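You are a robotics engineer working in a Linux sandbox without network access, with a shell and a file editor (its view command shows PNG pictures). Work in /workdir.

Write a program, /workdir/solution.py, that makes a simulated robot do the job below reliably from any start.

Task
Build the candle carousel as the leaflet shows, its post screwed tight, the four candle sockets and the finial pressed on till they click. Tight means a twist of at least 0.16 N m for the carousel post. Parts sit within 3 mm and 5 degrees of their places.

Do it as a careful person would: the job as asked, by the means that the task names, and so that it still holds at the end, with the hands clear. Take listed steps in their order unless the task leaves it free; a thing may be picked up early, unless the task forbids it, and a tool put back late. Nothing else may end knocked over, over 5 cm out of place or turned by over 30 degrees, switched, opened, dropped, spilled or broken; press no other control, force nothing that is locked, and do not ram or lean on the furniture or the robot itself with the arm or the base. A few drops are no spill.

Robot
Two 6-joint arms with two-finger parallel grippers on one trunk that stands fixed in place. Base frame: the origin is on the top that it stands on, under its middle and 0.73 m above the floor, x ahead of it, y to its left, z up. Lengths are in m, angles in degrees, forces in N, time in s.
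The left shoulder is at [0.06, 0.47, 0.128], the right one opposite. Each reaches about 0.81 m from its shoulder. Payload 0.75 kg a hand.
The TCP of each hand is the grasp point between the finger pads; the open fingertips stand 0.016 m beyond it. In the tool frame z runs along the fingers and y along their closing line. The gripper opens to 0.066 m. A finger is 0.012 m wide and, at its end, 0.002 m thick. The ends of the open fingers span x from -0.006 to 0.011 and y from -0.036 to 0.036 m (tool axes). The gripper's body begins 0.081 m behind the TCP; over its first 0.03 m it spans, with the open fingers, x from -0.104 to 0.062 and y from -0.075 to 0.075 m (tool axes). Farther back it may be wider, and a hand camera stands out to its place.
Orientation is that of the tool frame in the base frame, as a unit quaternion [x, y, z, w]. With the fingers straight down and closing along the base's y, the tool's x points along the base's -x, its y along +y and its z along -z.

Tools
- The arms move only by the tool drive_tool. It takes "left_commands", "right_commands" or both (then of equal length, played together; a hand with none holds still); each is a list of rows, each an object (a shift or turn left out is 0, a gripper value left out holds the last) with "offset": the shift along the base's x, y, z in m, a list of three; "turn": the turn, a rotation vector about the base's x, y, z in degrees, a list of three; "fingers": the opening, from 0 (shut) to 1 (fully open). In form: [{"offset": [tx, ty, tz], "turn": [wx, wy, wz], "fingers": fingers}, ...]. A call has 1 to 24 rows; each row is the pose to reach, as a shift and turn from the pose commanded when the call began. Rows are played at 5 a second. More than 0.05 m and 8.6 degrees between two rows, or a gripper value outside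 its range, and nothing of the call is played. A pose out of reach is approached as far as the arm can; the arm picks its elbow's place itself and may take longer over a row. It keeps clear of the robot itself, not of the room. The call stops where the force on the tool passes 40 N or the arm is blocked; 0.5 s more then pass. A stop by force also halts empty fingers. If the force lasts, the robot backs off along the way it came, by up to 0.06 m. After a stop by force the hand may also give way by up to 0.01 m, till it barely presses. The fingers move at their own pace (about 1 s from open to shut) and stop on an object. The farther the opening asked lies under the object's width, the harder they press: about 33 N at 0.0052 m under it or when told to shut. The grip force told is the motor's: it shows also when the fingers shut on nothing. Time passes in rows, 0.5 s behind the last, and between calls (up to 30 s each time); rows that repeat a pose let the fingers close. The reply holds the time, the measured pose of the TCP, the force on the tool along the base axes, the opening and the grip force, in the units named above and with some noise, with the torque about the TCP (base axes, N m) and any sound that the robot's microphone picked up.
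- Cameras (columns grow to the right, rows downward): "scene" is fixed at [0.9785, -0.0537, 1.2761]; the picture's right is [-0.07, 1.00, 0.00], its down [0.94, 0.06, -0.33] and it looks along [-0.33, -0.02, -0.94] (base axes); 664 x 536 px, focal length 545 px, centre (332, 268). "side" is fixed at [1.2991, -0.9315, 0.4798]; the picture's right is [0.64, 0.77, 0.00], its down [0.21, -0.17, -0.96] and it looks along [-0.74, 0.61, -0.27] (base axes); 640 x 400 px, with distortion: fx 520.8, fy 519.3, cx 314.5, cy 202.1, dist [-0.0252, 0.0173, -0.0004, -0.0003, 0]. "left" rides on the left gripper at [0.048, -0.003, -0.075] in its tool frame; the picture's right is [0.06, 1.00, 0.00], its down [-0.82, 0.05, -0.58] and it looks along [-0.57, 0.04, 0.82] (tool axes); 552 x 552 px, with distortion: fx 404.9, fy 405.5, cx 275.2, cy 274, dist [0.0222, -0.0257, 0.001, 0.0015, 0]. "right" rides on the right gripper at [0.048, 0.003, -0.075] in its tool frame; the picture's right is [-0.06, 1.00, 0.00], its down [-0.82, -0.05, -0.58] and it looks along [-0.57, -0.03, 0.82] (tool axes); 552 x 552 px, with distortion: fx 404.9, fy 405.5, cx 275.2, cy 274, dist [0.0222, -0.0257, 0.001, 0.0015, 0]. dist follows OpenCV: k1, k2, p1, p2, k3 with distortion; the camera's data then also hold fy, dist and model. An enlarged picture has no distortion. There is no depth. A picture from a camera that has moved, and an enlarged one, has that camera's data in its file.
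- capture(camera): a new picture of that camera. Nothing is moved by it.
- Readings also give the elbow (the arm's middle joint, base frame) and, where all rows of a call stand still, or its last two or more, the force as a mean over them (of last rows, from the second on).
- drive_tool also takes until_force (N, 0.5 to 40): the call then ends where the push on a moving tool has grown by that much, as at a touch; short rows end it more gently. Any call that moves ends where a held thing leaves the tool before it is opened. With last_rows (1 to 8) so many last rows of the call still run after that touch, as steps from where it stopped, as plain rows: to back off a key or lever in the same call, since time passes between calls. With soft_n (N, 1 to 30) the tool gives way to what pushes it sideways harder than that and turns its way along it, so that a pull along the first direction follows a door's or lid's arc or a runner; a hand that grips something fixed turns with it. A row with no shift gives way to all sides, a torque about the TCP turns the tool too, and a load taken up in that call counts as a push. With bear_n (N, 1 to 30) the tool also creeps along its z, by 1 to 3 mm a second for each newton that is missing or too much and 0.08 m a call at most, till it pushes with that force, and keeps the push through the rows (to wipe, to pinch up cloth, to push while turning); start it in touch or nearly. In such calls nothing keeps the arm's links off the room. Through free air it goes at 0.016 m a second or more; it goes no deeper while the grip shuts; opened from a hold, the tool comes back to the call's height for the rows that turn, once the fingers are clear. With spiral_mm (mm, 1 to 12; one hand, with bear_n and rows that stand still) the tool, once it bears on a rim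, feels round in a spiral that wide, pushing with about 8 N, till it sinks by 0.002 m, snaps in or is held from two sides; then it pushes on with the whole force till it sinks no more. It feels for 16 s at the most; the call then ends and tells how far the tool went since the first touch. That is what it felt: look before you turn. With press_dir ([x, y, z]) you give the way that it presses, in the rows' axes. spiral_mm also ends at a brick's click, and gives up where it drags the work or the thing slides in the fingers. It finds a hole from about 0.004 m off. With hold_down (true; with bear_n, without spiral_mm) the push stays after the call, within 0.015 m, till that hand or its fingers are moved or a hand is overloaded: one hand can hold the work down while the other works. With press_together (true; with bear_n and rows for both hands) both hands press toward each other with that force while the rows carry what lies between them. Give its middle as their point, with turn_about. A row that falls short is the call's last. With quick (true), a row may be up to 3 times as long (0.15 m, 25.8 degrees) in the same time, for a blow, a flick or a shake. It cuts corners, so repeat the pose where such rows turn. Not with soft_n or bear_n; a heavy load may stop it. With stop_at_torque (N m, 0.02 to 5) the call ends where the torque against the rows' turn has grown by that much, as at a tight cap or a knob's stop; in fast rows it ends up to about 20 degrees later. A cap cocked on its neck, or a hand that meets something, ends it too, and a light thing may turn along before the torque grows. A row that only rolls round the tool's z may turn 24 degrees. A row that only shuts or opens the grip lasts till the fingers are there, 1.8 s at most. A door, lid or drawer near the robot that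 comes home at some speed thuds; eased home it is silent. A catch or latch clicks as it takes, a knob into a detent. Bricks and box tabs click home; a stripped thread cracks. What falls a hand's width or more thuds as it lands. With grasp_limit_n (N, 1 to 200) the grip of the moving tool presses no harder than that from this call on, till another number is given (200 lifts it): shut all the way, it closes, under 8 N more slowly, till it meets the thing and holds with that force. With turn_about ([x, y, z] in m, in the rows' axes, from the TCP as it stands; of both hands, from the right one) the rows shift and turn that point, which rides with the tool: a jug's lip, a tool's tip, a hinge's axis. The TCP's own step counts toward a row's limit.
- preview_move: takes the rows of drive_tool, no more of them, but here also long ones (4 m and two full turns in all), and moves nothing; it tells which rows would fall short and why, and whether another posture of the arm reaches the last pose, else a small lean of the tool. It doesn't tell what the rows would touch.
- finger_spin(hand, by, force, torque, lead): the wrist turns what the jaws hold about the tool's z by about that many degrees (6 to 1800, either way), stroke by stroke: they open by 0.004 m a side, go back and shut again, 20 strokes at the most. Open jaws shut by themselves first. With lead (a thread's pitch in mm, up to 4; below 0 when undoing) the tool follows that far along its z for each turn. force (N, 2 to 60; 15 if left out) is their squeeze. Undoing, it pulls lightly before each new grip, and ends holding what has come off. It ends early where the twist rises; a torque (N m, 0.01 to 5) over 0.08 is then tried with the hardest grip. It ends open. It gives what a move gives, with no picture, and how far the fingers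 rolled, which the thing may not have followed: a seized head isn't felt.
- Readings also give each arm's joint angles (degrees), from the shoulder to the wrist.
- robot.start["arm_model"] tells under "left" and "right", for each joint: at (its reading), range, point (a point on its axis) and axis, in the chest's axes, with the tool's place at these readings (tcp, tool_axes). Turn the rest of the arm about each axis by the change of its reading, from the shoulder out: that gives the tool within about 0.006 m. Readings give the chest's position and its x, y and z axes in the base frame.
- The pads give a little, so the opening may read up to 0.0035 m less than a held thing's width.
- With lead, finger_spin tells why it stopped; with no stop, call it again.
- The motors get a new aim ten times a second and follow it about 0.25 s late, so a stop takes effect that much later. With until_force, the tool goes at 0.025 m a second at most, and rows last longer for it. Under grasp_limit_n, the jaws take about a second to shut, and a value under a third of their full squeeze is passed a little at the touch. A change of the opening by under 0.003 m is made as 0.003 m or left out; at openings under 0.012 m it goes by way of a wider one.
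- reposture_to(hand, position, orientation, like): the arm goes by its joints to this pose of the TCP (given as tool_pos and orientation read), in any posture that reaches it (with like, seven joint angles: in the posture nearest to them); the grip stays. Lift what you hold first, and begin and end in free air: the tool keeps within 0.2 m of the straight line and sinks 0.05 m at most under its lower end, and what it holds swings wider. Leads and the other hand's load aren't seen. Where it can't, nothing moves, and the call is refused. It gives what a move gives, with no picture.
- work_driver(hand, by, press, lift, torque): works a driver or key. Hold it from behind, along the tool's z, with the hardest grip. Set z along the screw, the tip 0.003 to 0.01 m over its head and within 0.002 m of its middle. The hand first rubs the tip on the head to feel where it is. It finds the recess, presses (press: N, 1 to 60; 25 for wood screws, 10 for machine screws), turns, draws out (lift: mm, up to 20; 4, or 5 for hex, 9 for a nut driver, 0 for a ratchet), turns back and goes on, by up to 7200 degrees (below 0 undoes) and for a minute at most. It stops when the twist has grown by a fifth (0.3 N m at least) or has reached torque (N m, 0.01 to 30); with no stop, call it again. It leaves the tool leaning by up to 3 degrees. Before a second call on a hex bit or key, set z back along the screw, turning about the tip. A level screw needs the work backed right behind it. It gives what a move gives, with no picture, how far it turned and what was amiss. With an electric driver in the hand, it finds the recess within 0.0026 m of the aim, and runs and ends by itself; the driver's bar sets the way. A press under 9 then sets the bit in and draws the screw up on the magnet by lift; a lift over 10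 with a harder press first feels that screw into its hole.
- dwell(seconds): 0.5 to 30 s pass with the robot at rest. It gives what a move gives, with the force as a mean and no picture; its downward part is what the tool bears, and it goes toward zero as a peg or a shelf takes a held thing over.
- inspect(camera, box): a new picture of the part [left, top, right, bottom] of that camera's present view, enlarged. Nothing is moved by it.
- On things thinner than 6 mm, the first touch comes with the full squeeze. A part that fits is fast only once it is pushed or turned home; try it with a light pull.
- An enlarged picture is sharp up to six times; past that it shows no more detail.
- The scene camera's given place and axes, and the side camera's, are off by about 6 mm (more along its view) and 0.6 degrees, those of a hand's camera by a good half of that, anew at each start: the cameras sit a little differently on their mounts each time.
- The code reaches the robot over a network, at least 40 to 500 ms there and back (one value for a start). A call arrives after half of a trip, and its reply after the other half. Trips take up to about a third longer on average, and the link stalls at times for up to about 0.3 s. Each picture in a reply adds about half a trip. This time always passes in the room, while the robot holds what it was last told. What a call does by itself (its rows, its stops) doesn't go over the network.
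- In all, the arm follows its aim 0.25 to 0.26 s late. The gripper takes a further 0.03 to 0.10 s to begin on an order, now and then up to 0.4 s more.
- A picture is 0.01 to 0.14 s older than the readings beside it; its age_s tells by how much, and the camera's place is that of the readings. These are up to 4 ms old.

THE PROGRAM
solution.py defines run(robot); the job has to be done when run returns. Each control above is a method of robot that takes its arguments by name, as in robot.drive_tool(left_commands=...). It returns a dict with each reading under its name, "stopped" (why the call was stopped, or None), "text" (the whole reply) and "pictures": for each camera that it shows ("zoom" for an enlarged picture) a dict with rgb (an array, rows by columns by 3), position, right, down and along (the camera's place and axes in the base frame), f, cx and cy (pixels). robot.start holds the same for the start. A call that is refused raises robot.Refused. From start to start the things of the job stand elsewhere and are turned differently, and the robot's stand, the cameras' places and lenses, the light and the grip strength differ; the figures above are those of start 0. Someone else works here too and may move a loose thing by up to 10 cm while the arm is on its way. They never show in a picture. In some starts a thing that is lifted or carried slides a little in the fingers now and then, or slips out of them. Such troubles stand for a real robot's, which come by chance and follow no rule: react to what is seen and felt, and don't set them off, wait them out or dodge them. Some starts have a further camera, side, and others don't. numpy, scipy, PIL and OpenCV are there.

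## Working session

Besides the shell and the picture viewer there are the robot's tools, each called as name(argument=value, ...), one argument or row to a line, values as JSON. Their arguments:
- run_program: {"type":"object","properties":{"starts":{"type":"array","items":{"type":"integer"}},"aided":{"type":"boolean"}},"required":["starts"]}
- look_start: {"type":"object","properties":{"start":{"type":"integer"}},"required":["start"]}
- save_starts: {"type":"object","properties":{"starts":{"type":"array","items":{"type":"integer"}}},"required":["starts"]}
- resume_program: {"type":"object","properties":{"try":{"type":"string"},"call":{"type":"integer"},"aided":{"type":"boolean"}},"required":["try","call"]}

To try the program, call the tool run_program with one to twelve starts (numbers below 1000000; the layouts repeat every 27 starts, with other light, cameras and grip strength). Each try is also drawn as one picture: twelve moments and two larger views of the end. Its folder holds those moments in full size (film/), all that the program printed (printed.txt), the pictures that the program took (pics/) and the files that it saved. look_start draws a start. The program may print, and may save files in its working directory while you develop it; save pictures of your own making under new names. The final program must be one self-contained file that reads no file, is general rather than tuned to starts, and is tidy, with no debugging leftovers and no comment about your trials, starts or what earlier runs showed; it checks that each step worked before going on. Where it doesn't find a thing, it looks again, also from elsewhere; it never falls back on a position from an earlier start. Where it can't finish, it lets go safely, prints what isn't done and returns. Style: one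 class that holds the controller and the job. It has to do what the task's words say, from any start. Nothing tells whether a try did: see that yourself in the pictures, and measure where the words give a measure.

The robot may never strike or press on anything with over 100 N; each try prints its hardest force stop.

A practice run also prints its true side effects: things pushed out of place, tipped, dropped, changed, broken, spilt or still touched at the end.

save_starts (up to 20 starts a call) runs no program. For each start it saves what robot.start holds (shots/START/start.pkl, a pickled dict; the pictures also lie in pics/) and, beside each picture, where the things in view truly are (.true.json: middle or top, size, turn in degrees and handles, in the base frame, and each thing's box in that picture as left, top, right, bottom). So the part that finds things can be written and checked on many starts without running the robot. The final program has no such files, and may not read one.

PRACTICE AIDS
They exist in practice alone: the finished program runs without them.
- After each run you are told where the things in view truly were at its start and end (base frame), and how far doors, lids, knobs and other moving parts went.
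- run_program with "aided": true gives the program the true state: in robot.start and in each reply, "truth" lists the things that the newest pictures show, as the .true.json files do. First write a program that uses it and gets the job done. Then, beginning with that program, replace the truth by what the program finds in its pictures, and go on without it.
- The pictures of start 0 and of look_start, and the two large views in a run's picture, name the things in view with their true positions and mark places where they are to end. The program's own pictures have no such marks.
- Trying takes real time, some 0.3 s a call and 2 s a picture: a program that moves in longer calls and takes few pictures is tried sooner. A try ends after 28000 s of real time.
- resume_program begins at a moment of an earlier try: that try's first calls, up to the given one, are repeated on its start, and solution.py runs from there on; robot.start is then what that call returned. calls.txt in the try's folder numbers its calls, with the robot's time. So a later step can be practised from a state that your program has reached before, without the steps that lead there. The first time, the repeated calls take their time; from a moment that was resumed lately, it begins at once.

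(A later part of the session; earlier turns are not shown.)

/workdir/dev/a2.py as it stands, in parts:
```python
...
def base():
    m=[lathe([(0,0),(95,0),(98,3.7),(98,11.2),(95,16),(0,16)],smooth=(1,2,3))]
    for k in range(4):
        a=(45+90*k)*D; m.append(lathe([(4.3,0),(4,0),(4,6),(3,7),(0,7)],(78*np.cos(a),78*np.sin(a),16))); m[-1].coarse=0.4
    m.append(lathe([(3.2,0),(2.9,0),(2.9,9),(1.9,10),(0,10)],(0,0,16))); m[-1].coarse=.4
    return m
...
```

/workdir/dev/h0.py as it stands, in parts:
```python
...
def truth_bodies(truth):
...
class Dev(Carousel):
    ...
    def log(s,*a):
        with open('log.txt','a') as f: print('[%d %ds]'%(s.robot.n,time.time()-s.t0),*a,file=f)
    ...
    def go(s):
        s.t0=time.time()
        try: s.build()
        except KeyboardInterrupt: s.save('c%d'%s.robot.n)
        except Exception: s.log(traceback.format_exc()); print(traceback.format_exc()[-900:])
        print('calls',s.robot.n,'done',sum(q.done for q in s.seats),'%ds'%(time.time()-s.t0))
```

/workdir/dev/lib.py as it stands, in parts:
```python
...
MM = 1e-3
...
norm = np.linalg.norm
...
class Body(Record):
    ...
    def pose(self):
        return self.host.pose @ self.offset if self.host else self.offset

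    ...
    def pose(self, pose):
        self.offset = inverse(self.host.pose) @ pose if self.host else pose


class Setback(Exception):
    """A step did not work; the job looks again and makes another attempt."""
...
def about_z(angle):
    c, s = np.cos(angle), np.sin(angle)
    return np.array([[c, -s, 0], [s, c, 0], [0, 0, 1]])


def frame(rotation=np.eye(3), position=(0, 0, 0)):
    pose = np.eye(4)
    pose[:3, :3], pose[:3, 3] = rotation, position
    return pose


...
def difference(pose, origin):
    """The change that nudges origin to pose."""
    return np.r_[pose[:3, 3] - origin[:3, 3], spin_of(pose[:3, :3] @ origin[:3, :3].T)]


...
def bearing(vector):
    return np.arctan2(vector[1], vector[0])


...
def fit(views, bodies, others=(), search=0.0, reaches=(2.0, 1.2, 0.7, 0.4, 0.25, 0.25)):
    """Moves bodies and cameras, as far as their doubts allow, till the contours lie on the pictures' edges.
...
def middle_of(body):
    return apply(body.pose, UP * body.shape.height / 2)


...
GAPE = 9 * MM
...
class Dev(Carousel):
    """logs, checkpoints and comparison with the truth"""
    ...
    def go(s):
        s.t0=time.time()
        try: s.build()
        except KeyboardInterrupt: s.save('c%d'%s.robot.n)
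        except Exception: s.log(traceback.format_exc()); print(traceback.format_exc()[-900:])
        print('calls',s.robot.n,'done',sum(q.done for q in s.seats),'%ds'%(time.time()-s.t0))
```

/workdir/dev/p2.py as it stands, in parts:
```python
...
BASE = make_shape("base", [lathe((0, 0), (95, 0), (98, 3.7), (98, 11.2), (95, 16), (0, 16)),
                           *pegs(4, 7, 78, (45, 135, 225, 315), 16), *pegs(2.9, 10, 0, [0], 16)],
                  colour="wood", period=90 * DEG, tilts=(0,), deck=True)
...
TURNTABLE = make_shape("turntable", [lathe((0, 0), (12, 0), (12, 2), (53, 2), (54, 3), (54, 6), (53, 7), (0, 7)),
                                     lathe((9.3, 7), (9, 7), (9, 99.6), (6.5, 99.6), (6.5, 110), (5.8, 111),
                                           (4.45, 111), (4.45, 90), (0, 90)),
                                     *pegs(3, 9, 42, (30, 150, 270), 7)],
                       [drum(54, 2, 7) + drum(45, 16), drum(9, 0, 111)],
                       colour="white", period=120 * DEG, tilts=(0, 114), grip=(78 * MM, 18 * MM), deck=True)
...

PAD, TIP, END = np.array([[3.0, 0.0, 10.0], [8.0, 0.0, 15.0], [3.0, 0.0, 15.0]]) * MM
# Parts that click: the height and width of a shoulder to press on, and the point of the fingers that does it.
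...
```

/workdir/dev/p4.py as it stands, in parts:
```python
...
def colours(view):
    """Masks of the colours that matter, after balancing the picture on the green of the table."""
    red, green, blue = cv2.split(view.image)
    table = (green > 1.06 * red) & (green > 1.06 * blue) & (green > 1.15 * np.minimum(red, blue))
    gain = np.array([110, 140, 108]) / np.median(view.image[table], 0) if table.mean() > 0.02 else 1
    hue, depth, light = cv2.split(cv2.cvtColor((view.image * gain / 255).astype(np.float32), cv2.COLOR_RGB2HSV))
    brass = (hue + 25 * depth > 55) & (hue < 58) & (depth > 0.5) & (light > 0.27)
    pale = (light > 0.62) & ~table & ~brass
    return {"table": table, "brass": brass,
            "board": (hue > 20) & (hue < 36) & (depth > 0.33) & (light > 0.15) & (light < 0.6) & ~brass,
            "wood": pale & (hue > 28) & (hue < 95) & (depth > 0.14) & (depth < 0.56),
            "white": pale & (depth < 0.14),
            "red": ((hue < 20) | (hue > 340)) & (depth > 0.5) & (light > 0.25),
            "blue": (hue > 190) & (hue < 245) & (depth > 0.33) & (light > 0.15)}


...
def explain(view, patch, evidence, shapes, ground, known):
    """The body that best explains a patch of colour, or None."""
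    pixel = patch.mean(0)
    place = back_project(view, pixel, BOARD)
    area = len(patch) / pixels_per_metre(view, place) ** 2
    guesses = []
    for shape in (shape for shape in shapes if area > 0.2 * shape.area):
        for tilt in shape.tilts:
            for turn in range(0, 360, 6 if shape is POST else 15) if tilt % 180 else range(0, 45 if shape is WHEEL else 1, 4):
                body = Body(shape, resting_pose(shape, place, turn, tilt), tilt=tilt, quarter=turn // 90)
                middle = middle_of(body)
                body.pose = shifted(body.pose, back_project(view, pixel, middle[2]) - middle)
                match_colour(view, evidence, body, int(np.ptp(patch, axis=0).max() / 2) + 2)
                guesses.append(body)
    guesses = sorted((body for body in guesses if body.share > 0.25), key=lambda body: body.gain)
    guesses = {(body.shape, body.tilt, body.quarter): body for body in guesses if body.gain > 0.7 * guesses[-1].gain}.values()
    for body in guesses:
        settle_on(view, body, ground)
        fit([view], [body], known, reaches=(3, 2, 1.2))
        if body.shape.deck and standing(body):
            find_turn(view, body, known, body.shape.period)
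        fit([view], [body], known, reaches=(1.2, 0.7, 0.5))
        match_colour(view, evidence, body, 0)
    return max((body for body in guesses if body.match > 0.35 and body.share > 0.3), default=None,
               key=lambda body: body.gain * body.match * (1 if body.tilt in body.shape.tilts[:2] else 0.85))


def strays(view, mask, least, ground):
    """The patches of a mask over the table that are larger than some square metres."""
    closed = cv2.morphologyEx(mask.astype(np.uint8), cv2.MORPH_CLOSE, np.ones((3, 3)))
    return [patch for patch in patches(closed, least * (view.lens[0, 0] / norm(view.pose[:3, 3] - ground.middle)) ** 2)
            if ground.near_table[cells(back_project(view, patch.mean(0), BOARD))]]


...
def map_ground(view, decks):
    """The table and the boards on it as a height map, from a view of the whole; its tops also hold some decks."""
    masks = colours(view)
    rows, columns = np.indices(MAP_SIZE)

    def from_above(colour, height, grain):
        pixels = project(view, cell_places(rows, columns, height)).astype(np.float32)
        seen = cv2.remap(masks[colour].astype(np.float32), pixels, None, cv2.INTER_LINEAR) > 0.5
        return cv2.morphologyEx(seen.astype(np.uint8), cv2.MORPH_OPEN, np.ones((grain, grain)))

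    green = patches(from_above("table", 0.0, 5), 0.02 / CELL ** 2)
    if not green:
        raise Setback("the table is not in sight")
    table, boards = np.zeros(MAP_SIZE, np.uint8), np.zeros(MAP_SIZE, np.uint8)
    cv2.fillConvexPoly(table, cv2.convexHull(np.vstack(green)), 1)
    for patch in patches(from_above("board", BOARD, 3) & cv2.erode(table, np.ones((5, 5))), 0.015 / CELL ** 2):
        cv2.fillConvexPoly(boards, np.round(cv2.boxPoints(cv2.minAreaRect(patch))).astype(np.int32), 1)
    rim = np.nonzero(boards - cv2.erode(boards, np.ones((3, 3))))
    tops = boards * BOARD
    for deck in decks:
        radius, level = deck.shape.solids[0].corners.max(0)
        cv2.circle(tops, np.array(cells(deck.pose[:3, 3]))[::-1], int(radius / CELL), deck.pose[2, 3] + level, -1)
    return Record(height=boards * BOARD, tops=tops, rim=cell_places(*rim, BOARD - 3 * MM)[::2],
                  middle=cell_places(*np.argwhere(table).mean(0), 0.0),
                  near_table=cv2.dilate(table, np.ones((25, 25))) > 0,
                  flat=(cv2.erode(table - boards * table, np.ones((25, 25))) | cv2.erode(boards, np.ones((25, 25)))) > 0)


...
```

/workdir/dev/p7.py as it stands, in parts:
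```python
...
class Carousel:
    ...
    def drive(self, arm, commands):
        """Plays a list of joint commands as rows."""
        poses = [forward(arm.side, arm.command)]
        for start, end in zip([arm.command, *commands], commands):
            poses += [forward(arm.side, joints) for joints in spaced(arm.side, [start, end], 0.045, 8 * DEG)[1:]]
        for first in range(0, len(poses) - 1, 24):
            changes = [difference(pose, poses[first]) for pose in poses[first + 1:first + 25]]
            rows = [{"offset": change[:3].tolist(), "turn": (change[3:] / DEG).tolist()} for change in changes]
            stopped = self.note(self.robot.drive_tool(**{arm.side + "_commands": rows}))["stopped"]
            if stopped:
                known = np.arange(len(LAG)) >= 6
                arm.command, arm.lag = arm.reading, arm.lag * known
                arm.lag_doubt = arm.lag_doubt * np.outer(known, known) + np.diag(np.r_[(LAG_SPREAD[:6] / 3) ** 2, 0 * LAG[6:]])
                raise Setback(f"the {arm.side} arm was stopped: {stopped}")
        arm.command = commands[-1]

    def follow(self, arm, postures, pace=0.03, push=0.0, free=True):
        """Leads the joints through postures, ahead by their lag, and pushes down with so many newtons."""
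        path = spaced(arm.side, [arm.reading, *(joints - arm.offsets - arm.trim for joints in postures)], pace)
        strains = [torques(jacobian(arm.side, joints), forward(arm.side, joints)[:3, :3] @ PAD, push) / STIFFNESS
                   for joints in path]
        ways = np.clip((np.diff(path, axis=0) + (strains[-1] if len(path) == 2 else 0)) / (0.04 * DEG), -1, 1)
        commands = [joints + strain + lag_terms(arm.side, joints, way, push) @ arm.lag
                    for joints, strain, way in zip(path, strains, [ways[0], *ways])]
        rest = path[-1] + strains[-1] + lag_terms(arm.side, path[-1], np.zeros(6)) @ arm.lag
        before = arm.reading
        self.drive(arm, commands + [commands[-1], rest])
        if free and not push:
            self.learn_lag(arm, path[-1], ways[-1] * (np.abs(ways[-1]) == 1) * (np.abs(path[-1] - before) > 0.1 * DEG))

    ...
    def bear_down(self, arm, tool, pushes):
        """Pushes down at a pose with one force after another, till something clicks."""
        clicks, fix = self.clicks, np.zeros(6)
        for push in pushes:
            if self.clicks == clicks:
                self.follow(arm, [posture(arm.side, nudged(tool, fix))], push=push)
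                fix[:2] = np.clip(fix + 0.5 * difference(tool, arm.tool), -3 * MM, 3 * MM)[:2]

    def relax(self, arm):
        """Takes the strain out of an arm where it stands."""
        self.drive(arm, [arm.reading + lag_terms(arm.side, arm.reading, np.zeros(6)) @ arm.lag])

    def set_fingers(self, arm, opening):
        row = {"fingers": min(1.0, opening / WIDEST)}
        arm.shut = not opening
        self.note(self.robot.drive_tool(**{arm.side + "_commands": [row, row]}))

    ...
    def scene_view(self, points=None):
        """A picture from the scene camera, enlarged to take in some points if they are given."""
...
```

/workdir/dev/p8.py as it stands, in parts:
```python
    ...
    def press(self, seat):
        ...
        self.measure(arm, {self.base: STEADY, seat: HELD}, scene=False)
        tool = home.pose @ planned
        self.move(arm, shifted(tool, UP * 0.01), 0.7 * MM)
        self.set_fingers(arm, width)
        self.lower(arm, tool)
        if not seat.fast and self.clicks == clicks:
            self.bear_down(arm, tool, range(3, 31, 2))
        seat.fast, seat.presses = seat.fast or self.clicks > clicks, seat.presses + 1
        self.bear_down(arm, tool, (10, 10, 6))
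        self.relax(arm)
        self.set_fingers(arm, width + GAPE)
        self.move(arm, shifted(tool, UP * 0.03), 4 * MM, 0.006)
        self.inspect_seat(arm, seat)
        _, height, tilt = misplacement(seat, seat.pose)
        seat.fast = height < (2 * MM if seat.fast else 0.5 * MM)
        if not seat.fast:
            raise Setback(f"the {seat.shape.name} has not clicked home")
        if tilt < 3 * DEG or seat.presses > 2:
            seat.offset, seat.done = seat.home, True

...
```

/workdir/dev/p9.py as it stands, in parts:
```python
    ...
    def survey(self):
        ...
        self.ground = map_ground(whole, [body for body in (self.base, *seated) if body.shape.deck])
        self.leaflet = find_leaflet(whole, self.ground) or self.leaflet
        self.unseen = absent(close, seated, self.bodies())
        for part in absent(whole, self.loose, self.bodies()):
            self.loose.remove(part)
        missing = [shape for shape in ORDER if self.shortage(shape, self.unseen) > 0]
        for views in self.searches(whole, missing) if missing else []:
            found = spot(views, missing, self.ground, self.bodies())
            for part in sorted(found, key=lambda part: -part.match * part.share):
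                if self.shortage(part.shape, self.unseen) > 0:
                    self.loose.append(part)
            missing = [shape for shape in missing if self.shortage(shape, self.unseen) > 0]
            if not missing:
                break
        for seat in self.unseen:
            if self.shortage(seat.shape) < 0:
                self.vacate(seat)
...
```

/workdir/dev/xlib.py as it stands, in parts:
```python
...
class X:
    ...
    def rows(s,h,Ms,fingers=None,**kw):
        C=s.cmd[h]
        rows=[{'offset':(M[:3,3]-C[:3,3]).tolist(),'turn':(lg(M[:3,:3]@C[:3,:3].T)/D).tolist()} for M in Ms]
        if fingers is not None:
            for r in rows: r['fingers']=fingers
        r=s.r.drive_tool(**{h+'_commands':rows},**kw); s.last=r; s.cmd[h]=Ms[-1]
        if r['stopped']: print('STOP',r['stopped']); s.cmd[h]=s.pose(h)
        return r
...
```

View /tmp/m.png

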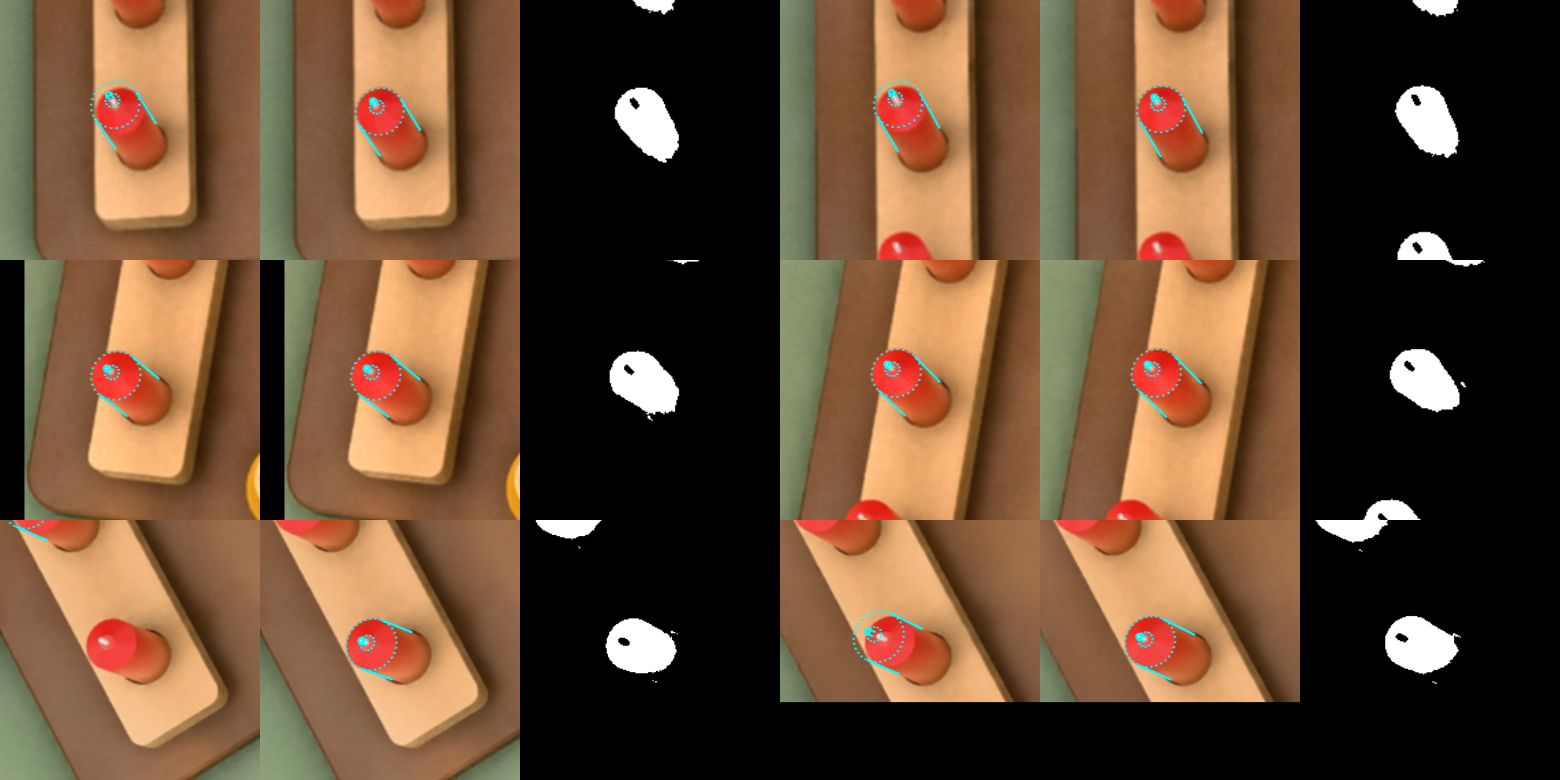

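```bash
cd /workdir/dev; python - <<'E'
s=open('p4.py').read()
s=s.replace("fit([view], [body], known, reaches=(3, 2, 1.2))","fit([view], [body], known, 0.005, reaches=(2.5, 1.5, 1))")
s=s.replace("body.match > 0.35 and body.share > 0.3","body.match > 0.42 and body.share > 0.3")
s=s.replace("(depth > 0.5) & (light > 0.25),\n            \"blue\"","(depth > 0.62) & (light > 0.3),\n            \"blue\"")
s=s.replace("near_table=cv2.dilate(table, np.ones((25, 25))) > 0","on_table=table > 0").replace("near_table","on_table")
open('p4.py','w').write(s)
s=open('p9.py').read().replace("near_table","on_table"); open('p9.py','w').write(s)
E
./mk; python t_sp2.py
```

```text
2 16 7s  ABSENT []
5 16 6s  ABSENT []
7 16 6s  ABSENT []
9 16 7s  | cand 1mm 0d m0.92 s0.36 | cand 1mm 0d m0.90 s0.38 ABSENT []
12 16 7s  ABSENT []
13 16 7s  | cand 1mm 0d m0.93 s0.38 | cand 1mm 0d m0.89 s0.39 ABSENT []
0 16 4s  | fini 1mm 0d m0.57 s0.83 ABSENT []
1 16 4s  | fini 1mm 0d m0.51 s0.75 ABSENT []
3 16 4s  | cand 1mm 0d m0.81 s0.36 | cand 1mm 0d m0.89 s0.32 | cand 1mm 0d m0.91 s0.39 | fini 2mm 3d m0.50 s0.81 ABSENT []
4 15 3s  | cand 1mm 0d m0.79 s0.35 | cand 1mm 0d m0.78 s0.38 | cand 1mm 0d m0.76 s0.37 | whee 999mm 999d m0.00 s0.00 ABSENT []
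8 16 3s  ABSENT []
11 16 3s  | fini 1mm 0d m0.59 s0.73 ABSENT []
15 16 4s  ABSENT []
16 16 4s  | cand 2mm 0d m0.81 s0.33 | cand 2mm 0d m0.79 s0.34 | cand 2mm 0d m0.83 s0.36 | fini 2mm 0d m0.53 s0.71 ABSENT []
```

```bash
cd /workdir/dev; python - <<'E'
s=open('p4.py').read()
s=s.replace("if body.match > 0.42 and body.share > 0.3), default=None,","if body.match > max(0.4, 0.95 - body.share)), default=None,").replace("if body.share > 0.25)","if body.share > 0.2)")
open('p4.py','w').write(s)
s=open('p9.py').read().replace("-part.match * part.share","-part.match - part.share"); open('p9.py','w').write(s)
E
cat > e21.py <<'E'
def run(robot):
    c=Dev(robot,'/workdir/runs/029_start2/c1133.pkl')
    c.go()
E
./mk e21.py; python t_sp2.py 3 16 9 11; tail -3 runs/029_start2/calls.txt
```

```text
3 16 4s  | cand 1mm 0d m0.81 s0.36 | cand 1mm 0d m0.89 s0.32 | cand 1mm 0d m0.91 s0.39 | fini 2mm 3d m0.50 s0.81 ABSENT []
16 16 4s  | cand 2mm 0d m0.81 s0.33 | cand 2mm 0d m0.79 s0.34 | cand 2mm 0d m0.83 s0.36 | fini 2mm 0d m0.53 s0.71 ABSENT []
9 16 7s  | cand 1mm 0d m0.92 s0.36 | cand 1mm 0d m0.90 s0.38 ABSENT []
11 16 4s  | fini 1mm 0d m0.59 s0.73 ABSENT []
1199 1961.6 s drive_tool
1200 1964.3 s drive_tool
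1201 1964.4 s capture
```

resume_program(
  try="029_start2",
  call=1133,
  aided=true,
)

```text
start 2: the program ran to its end; ended at 2108 s after 204 calls; force stops 0; side effects: none; picture: runs/030_start2/film.png
truly, at the start (base frame, m): carousel base middle [0.471, -0.05, 0.013], turned 154.0 degrees; carousel candle middle [0.65, -0.427, 0.04], turned 93.0 degrees; carousel candle middle [0.606, -0.429, 0.04], turned 93.0 degrees; carousel candle middle [0.562, -0.431, 0.04], turned 93.0 degrees; carousel candle middle [0.518, -0.433, 0.04], turned 93.0 degrees; carousel turntable middle [0.613, 0.27, 0.066], turned -15.0 degrees; choir figure middle [0.407, -0.451, 0.031], turned -14.0 degrees; choir figure middle [0.564, -0.395, 0.031], turned -117.0 degrees; choir figure middle [0.466, -0.357, 0.031], turned 10.0 degrees; carousel fan wheel middle [0.366, 0.282, 0.023], turned 87.0 degrees; carousel post middle [0.417, -0.272, 0.086], turned 93.0 degrees; candle socket middle [0.389, -0.329, 0.023], turned -163.0 degrees; candle socket middle [0.657, -0.295, 0.023], turned -148.0 degrees; candle socket middle [0.563, -0.334, 0.023], turned -163.0 degrees; candle socket middle [0.51, -0.342, 0.023], turned -95.0 degrees; carousel finial middle [0.616, 0.366, 0.018], turned 50.0 degrees
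truly, at the end (base frame, m): carousel base middle [0.471, -0.047, 0.013], turned 150.0 degrees; carousel candle middle [0.449, 0.027, 0.057], turned 117.0 degrees; carousel candle middle [0.396, -0.068, 0.057], turned 144.0 degrees; carousel candle middle [0.492, -0.122, 0.057], turned 131.0 degrees; carousel candle middle [0.546, -0.026, 0.057], turned 58.0 degrees; carousel turntable middle [0.471, -0.047, 0.086], turned -75.0 degrees; choir figure middle [0.5, -0.077, 0.058], turned 81.0 degrees; choir figure middle [0.482, -0.007, 0.058], turned 52.0 degrees; choir figure middle [0.43, -0.058, 0.058], turned 43.0 degrees; carousel fan wheel middle [0.471, -0.048, 0.143], turned 174.0 degrees; carousel post middle [0.471, -0.047, 0.092], turned 105.0 degrees; candle socket middle [0.491, -0.123, 0.029], turned -156.0 degrees; candle socket middle [0.45, 0.028, 0.03], turned -131.0 degrees; candle socket middle [0.396, -0.068, 0.029], turned -124.0 degrees; candle socket middle [0.546, -0.026, 0.03], turned -82.0 degrees; carousel finial middle [0.471, -0.047, 0.174], turned 113.0 degrees
Setback: the right arm was stopped: stopped in row 1 (right hand): the held thing left the tool; the commanded pose is now the measured one
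Setback: the right arm was stopped: stopped in row 1 (right hand): the held thing left the tool; the commanded pose is now the measured one
Setback: the right arm was stopped: stopped in row 4 (right hand): the held thing left the tool; the commanded pose is now the measured one
Setback: the right arm was stopped: stopped in row 3 (right hand): the held thing left the tool; the commanded pose is now the measured one
Setback: the right arm was stopped: stopped in row 4 (right hand): the held thing left the tool; the commanded pose is now the measured one
Setback: the right arm was stopped: stopped in row 1 (right hand): the held thing left the tool; the commanded pose is now the measured one
Setback: the right arm was stopped: stopped in row 2 (right hand): the held thing left the tool; the commanded pose is now the measured one
Setback: the right arm was stopped: stopped in row 3 (right hand): the held thing left the tool; the commanded pose is now the measured one
The carousel is built.
calls 1337 done 15 467s
```

```bash
cd /workdir; cut -c1-200 runs/030_start2/log.txt | sed 's/the commanded pose is now the measured one//' | head -70
```

```text
[1133 0s] SURVEY c1133 done 14
[1141 12s]   base 0.1mm 0.2d m0.81  vs(4.4 1.2 0.0 t0/0 y-0) pics 8 lost [] unseen [] short [] +fini m0.82 vs(6.1 -0.0 0.3 t87/87)
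[1141 13s] CHOOSE finial left lean50 c1.2 [633. 377.  17.] LYING -> seat [472. -48. 158.] 
[1145 22s]   m136 tool 0.1mm 0.0d | fini 2.1mm 1.6d m0.84 vs(4.0 -0.4 -0.2 t89/87)
[1148 25s]   m137 tool 0.5mm 0.0d | fini 0.4mm 0.4d m0.87 vs(3.8 -0.6 0.3 t88/87)
[1152 32s]   grip [ 0.8  0.5  0.   0.9 -1.1 -1. ] w15.6 G29  vs(3.4 0.1 1.3 t87/87)
[1155 42s]   grip [-0.2 -0.   0.4  0.1 -0.1 -0.1] w15.6 G29  vs(4.4 1.0 -1.0 t0/0)
[1158 46s]   m138 tool 1.9mm 0.1d | base 0.1mm 0.1d m0.82 vs(4.4 1.2 -0.1 t0/0 y-0) | fini 2.0mm 0.6d m0.84 vs(4.5 1.1 1.2 t0/0)
[1166 60s]   m139 tool 0.5mm 0.0d | base 0.0mm 0.0d m0.83 vs(4.4 1.2 -0.1 t0/0 y-0) | fini 0.6mm 0.1d m0.83 vs(4.0 1.3 1.0 t1/0)
[1173 84s]   lowered 6 calls [-0.1 -0.2  2.  -0.1 -0.1  0.1]
[1175 86s]   m140 tool 1.1mm 0.2d | base 0.0mm 0.0d m0.83 vs(4.4 1.2 -0.1 t0/0 y-0) | fini 1.0mm 0.1d m0.86 vs(3.8 1.0 0.1 t0/0)
[1180 97s]   m141 tool 0.4mm 0.1d | base 0.0mm 0.0d m0.82 vs(4.4 1.2 -0.1 t0/0 y-0) | fini 0.5mm 0.2d m0.82 vs(3.8 1.1 -0.1 t0/0)
[1180 97s]   sits [0.4 0.8 0.1]
[1187 110s]   m142 tool 2.2mm 0.3d | base 0.0mm 0.0d m0.82 vs(4.4 1.2 -0.1 t0/0 y-0) | fini 0.4mm 0.1d m0.88 vs(3.9 1.2 0.2 t0/0)
[1187 110s]   sits [0.3 1.2 0.1]
[1189 113s]   m143 tool 0.1mm 0.1d | base 0.1mm 0.0d m0.88 vs(4.4 1.3 -0.1 t0/0 y-0) | fini 0.2mm 0.1d m0.93 vs(4.0 1.2 0.0 t0/0)
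[1196 131s]   lowered 5 calls [-0.1 -0.5  2.   0.1 -0.1  0.1]
[1203 163s]   !! None snap
[1203 163s]   bore lean30 w11.4 15 N [-2.2 -3.  -2.5 -1.4  1.3 -0. ] clicks 5 [-6.9, -7.4, 21.7]
[1206 176s]   bore lean30 w11.4 6 N [ 0.1  0.7 -0.1 -0.6  0.7 -0.1] clicks 5 [-1.5, -2.2, 9.0]
[1207 182s]   !! stopped in row 1 (right hand): the held thing left the tool;  None
[1207 182s] SETBACK the right arm was stopped: stopped in row 1 (right hand): the held thing left the tool; 
[1208 185s]   !! stopped in row 1 (right hand): the held thing left the tool;  None
[1208 185s] SETBACK in clear the right arm was stopped: stopped in row 1 (right hand): the held thing left the tool; 
[1211 191s] SURVEY c1211 done 14
[1213 196s]   base 1.3mm 0.1d m0.77  vs(4.3 1.2 -0.0 t0/0 y-0) pics 2 lost [] unseen [] short []
[1218 205s]   m144 tool 2.5mm 0.3d | base 0.0mm 0.1d m0.78 vs(4.4 1.2 -0.0 t0/0 y-0) | fini 1.0mm 0.3d m0.87 vs(3.9 1.1 0.2 t0/0)
[1218 205s]   sits [0.2 0.1 0.1]
[1221 209s]   m145 tool 0.1mm 0.0d | base 0.0mm 0.0d m0.82 vs(4.4 1.2 -0.0 t0/0 y-0) | fini 0.5mm 0.2d m0.88 vs(4.0 1.1 -0.3 t0/0)
[1232 235s]   lowered 7 calls [-0.4 -0.7  1.5  0.1 -0.1 -0. ]
[1234 245s]   !! stopped in row 4 (right hand): the held thing left the tool;  None
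[1234 245s] SETBACK the right arm was stopped: stopped in row 4 (right hand): the held thing left the tool; 
[1235 248s]   !! stopped in row 3 (right hand): the held thing left the tool;  None
[1235 248s] SETBACK in clear the right arm was stopped: stopped in row 3 (right hand): the held thing left the tool; 
[1237 252s] SURVEY c1237 done 14
[1239 257s]   base 0.2mm 0.1d m0.77  vs(4.5 1.4 0.0 t0/0 y-0) pics 2 lost [] unseen [] short []
[1244 266s]   m146 tool 2.5mm 0.2d | base 0.1mm 0.1d m0.77 vs(4.5 1.4 -0.0 t0/0 y-0) | fini 0.4mm 0.2d m0.85 vs(4.0 1.2 0.1 t0/0)
[1244 266s]   sits [0.4 0.  0.1]
[1250 272s]   m147 tool 0.3mm 0.1d | base 0.2mm 0.0d m0.68 vs(4.4 1.2 -0.0 t0/0 y-0) | fini 0.3mm 0.1d m0.91 vs(4.2 1.2 -0.1 t0/0)
[1266 309s]   !! stopped in row 4 (right hand): the held thing left the tool;  None
[1266 309s] SETBACK the right arm was stopped: stopped in row 4 (right hand): the held thing left the tool; 
[1267 312s]   !! stopped in row 1 (right hand): the held thing left the tool;  None
[1267 312s] SETBACK in clear the right arm was stopped: stopped in row 1 (right hand): the held thing left the tool; 
[1270 319s] SURVEY c1270 done 14
[1272 324s]   base 0.4mm 0.1d m0.75  vs(4.6 1.6 0.0 t0/0 y-0) pics 2 lost [] unseen [] short []
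[1277 334s]   m148 tool 2.2mm 0.2d | base 0.3mm 0.1d m0.76 vs(4.6 1.4 -0.3 t0/0 y-0) | fini 0.6mm 0.3d m0.86 vs(4.1 1.3 0.0 t0/0)
[1277 334s]   sits [0.2 0.2 0.1]
[1283 341s]   m149 tool 0.1mm 0.1d | base 0.1mm 0.1d m0.45 vs(4.6 1.4 -0.3 t0/0 y-0) | fini 0.3mm 0.1d m0.87 vs(4.1 1.5 -0.1 t0/0)
[1294 362s]   !! stopped in row 2 (right hand): the held thing left the tool;  None
[1294 362s] SETBACK the right arm was stopped: stopped in row 2 (right hand): the held thing left the tool; 
[1295 365s]   !! stopped in row 3 (right hand): the held thing left the tool;  None
[1295 365s] SETBACK in clear the right arm was stopped: stopped in row 3 (right hand): the held thing left the tool; 
[1297 369s] SURVEY c1297 done 14
[1299 374s]   base 0.4mm 0.1d m0.77  vs(4.7 1.6 0.0 t0/0 y-0) pics 2 lost [] unseen [] short []
[1304 384s]   m150 tool 2.3mm 0.3d | base 0.3mm 0.1d m0.76 vs(4.7 1.5 -0.3 t0/0 y-0) | fini 0.4mm 0.2d m0.85 vs(4.3 1.4 0.1 t0/0)
[1304 384s]   sits [0.2 0.3 0.1]
[1308 388s]   m151 tool 0.2mm 0.1d | base 0.1mm 0.1d m0.73 vs(4.5 1.5 -0.3 t0/0 y-0) | fini 0.5mm 0.3d m0.87 vs(4.3 1.5 -0.4 t0/0)
[1325 436s]   lowered 11 calls [-0.9 -1.   0.9  0.  -0.  -0. ]
[1328 449s]   bore lean30 w11.0 6 N [-0.3 -0.9 -0.4 -0.6  0.8 -0.3] clicks 5 [-6.8, -7.0, 3.6]
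[1333 457s]   m152 tool 0.2mm 0.1d | base 1.3mm 0.4d m0.79 vs(3.8 0.8 -0.3 t0/0 y0) | fini 1.1mm 0.2d m0.90 vs(3.3 0.5 -0.1 t0/0)
[1333 457s]   sits [0.4 0.1 0. ]
[1335 462s] SURVEY c1335 done 15
[1337 467s]   base 0.3mm 0.1d m0.76  vs(3.9 0.8 0.0 t0/0 y0) pics 2 lost [] unseen [] short []
```

```bash
cd /workdir/dev; python - <<'E'
s=open('p7.py').read()
s=s.replace('''        """Plays a list of joint commands as rows."""''','''        """Plays a list of joint commands as rows; tells whether it came to their end."""''')
s=s.replace('''                raise Setback(f"the {arm.side} arm was stopped: {stopped}")
        arm.command = commands[-1]
''','''                if arm.held is None and "left the tool" in stopped:
                    return False
                raise Setback(f"the {arm.side} arm was {stopped}")
        arm.command = commands[-1]
        return True
''')
s=s.replace('''        self.drive(arm, commands + [commands[-1], rest])
        if free and not push:''','''        if self.drive(arm, commands + [commands[-1], rest]) and free and not push:''')
s=s.replace("np.clip(fix + 0.5 * difference(tool, arm.tool), -3 * MM, 3 * MM)[:2]","np.clip(fix + 0.6 * difference(tool, arm.tool), -4 * MM, 4 * MM)[:2]")
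open('p7.py','w').write(s)
s=open('p2.py').read()
s=s.replace("[3.0, 0.0, 15.0]]) * MM","[5.0, 0.0, 15.0]]) * MM")
open('p2.py','w').write(s)
s=open('p8.py').read()
s=s.replace('''        self.bear_down(arm, tool, (10, 10, 6))
        self.relax(arm)
        self.set_fingers(arm, width + GAPE)
''','''        self.bear_down(arm, tool, (10, 10, 4))
        self.set_fingers(arm, width + GAPE)
''')
open('p8.py','w').write(s)
h=open('h0.py').read()
h=h.replace("        print('calls',","""        try: s.final()
        except Exception: print(traceback.format_exc()[-300:])
        print('calls',""")
h+='''    def final(s):
        s.scene_view(); T=s.robot.pic.get('truth')
        if not T: return
        B=truth_bodies(T); t=[b for b in B if b.shape is BASE][0]; tl={round(x['centre'][0]*1e3+x['centre'][2]*1e6):x.get('tilt',0) for x in T}
        def near(a,b,p): return b+((a-b+p/2)%p-p/2)
        s.base.pose=frame(about_z(near(bearing(t.pose[:3,0]),bearing(s.base.pose[:3,0]),BASE.period)),t.pose[:3,3]); out=[]
        for q in s.seats:
            if not q.filled: continue
            y=bearing(q.pose[:3,0]); q.offset=q.home; C=[b for b in B if b.shape is q.shape]
            if not C: out.append(q.shape.name[:2]+'?'); continue
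            b=min(C,key=lambda b:norm(middle_of(b)-middle_of(q))); k=min(T,key=lambda x:norm(np.array(x['centre'])-middle_of(b)))
            if q.shape is TURNTABLE: q.pose=frame(about_z(near(bearing(b.pose[:3,0]),y,q.shape.period)),q.pose[:3,3])
            out.append('%s%.0f/%.0f'%(q.shape.name[:2],norm(middle_of(b)-middle_of(q))/MM,k.get('tilt',0)))
        s.log('FINAL',*out,'twist %.2f'%s.twist); print('FINAL',*out,'twist %.2f'%s.twist)
'''
open('h0.py','w').write(h)
E
cat > e22.py <<'E'
def run(robot):
    Dev(robot).go()
E
./mk e22.py; cat > sm.sh <<'E'
#!/bin/bash
# sm.sh RUN [pattern]: the notable lines of the logs of a run
for d in /workdir/runs/$1_start*; do echo "== $(basename $d) $(tail -1 $d/log.txt | cut -c1-14)"; grep -E "${2:-SETBACK|FINAL|Traceback|Error}" $d/log.txt | sed 's/; the commanded pose is now the measured one//' | cut -c1-${W:-150}; done
E
chmod +x sm.sh; df -h /workdir | tail -1
```

```text
/dev/vda        252G  3.5G   78G   5% /
```

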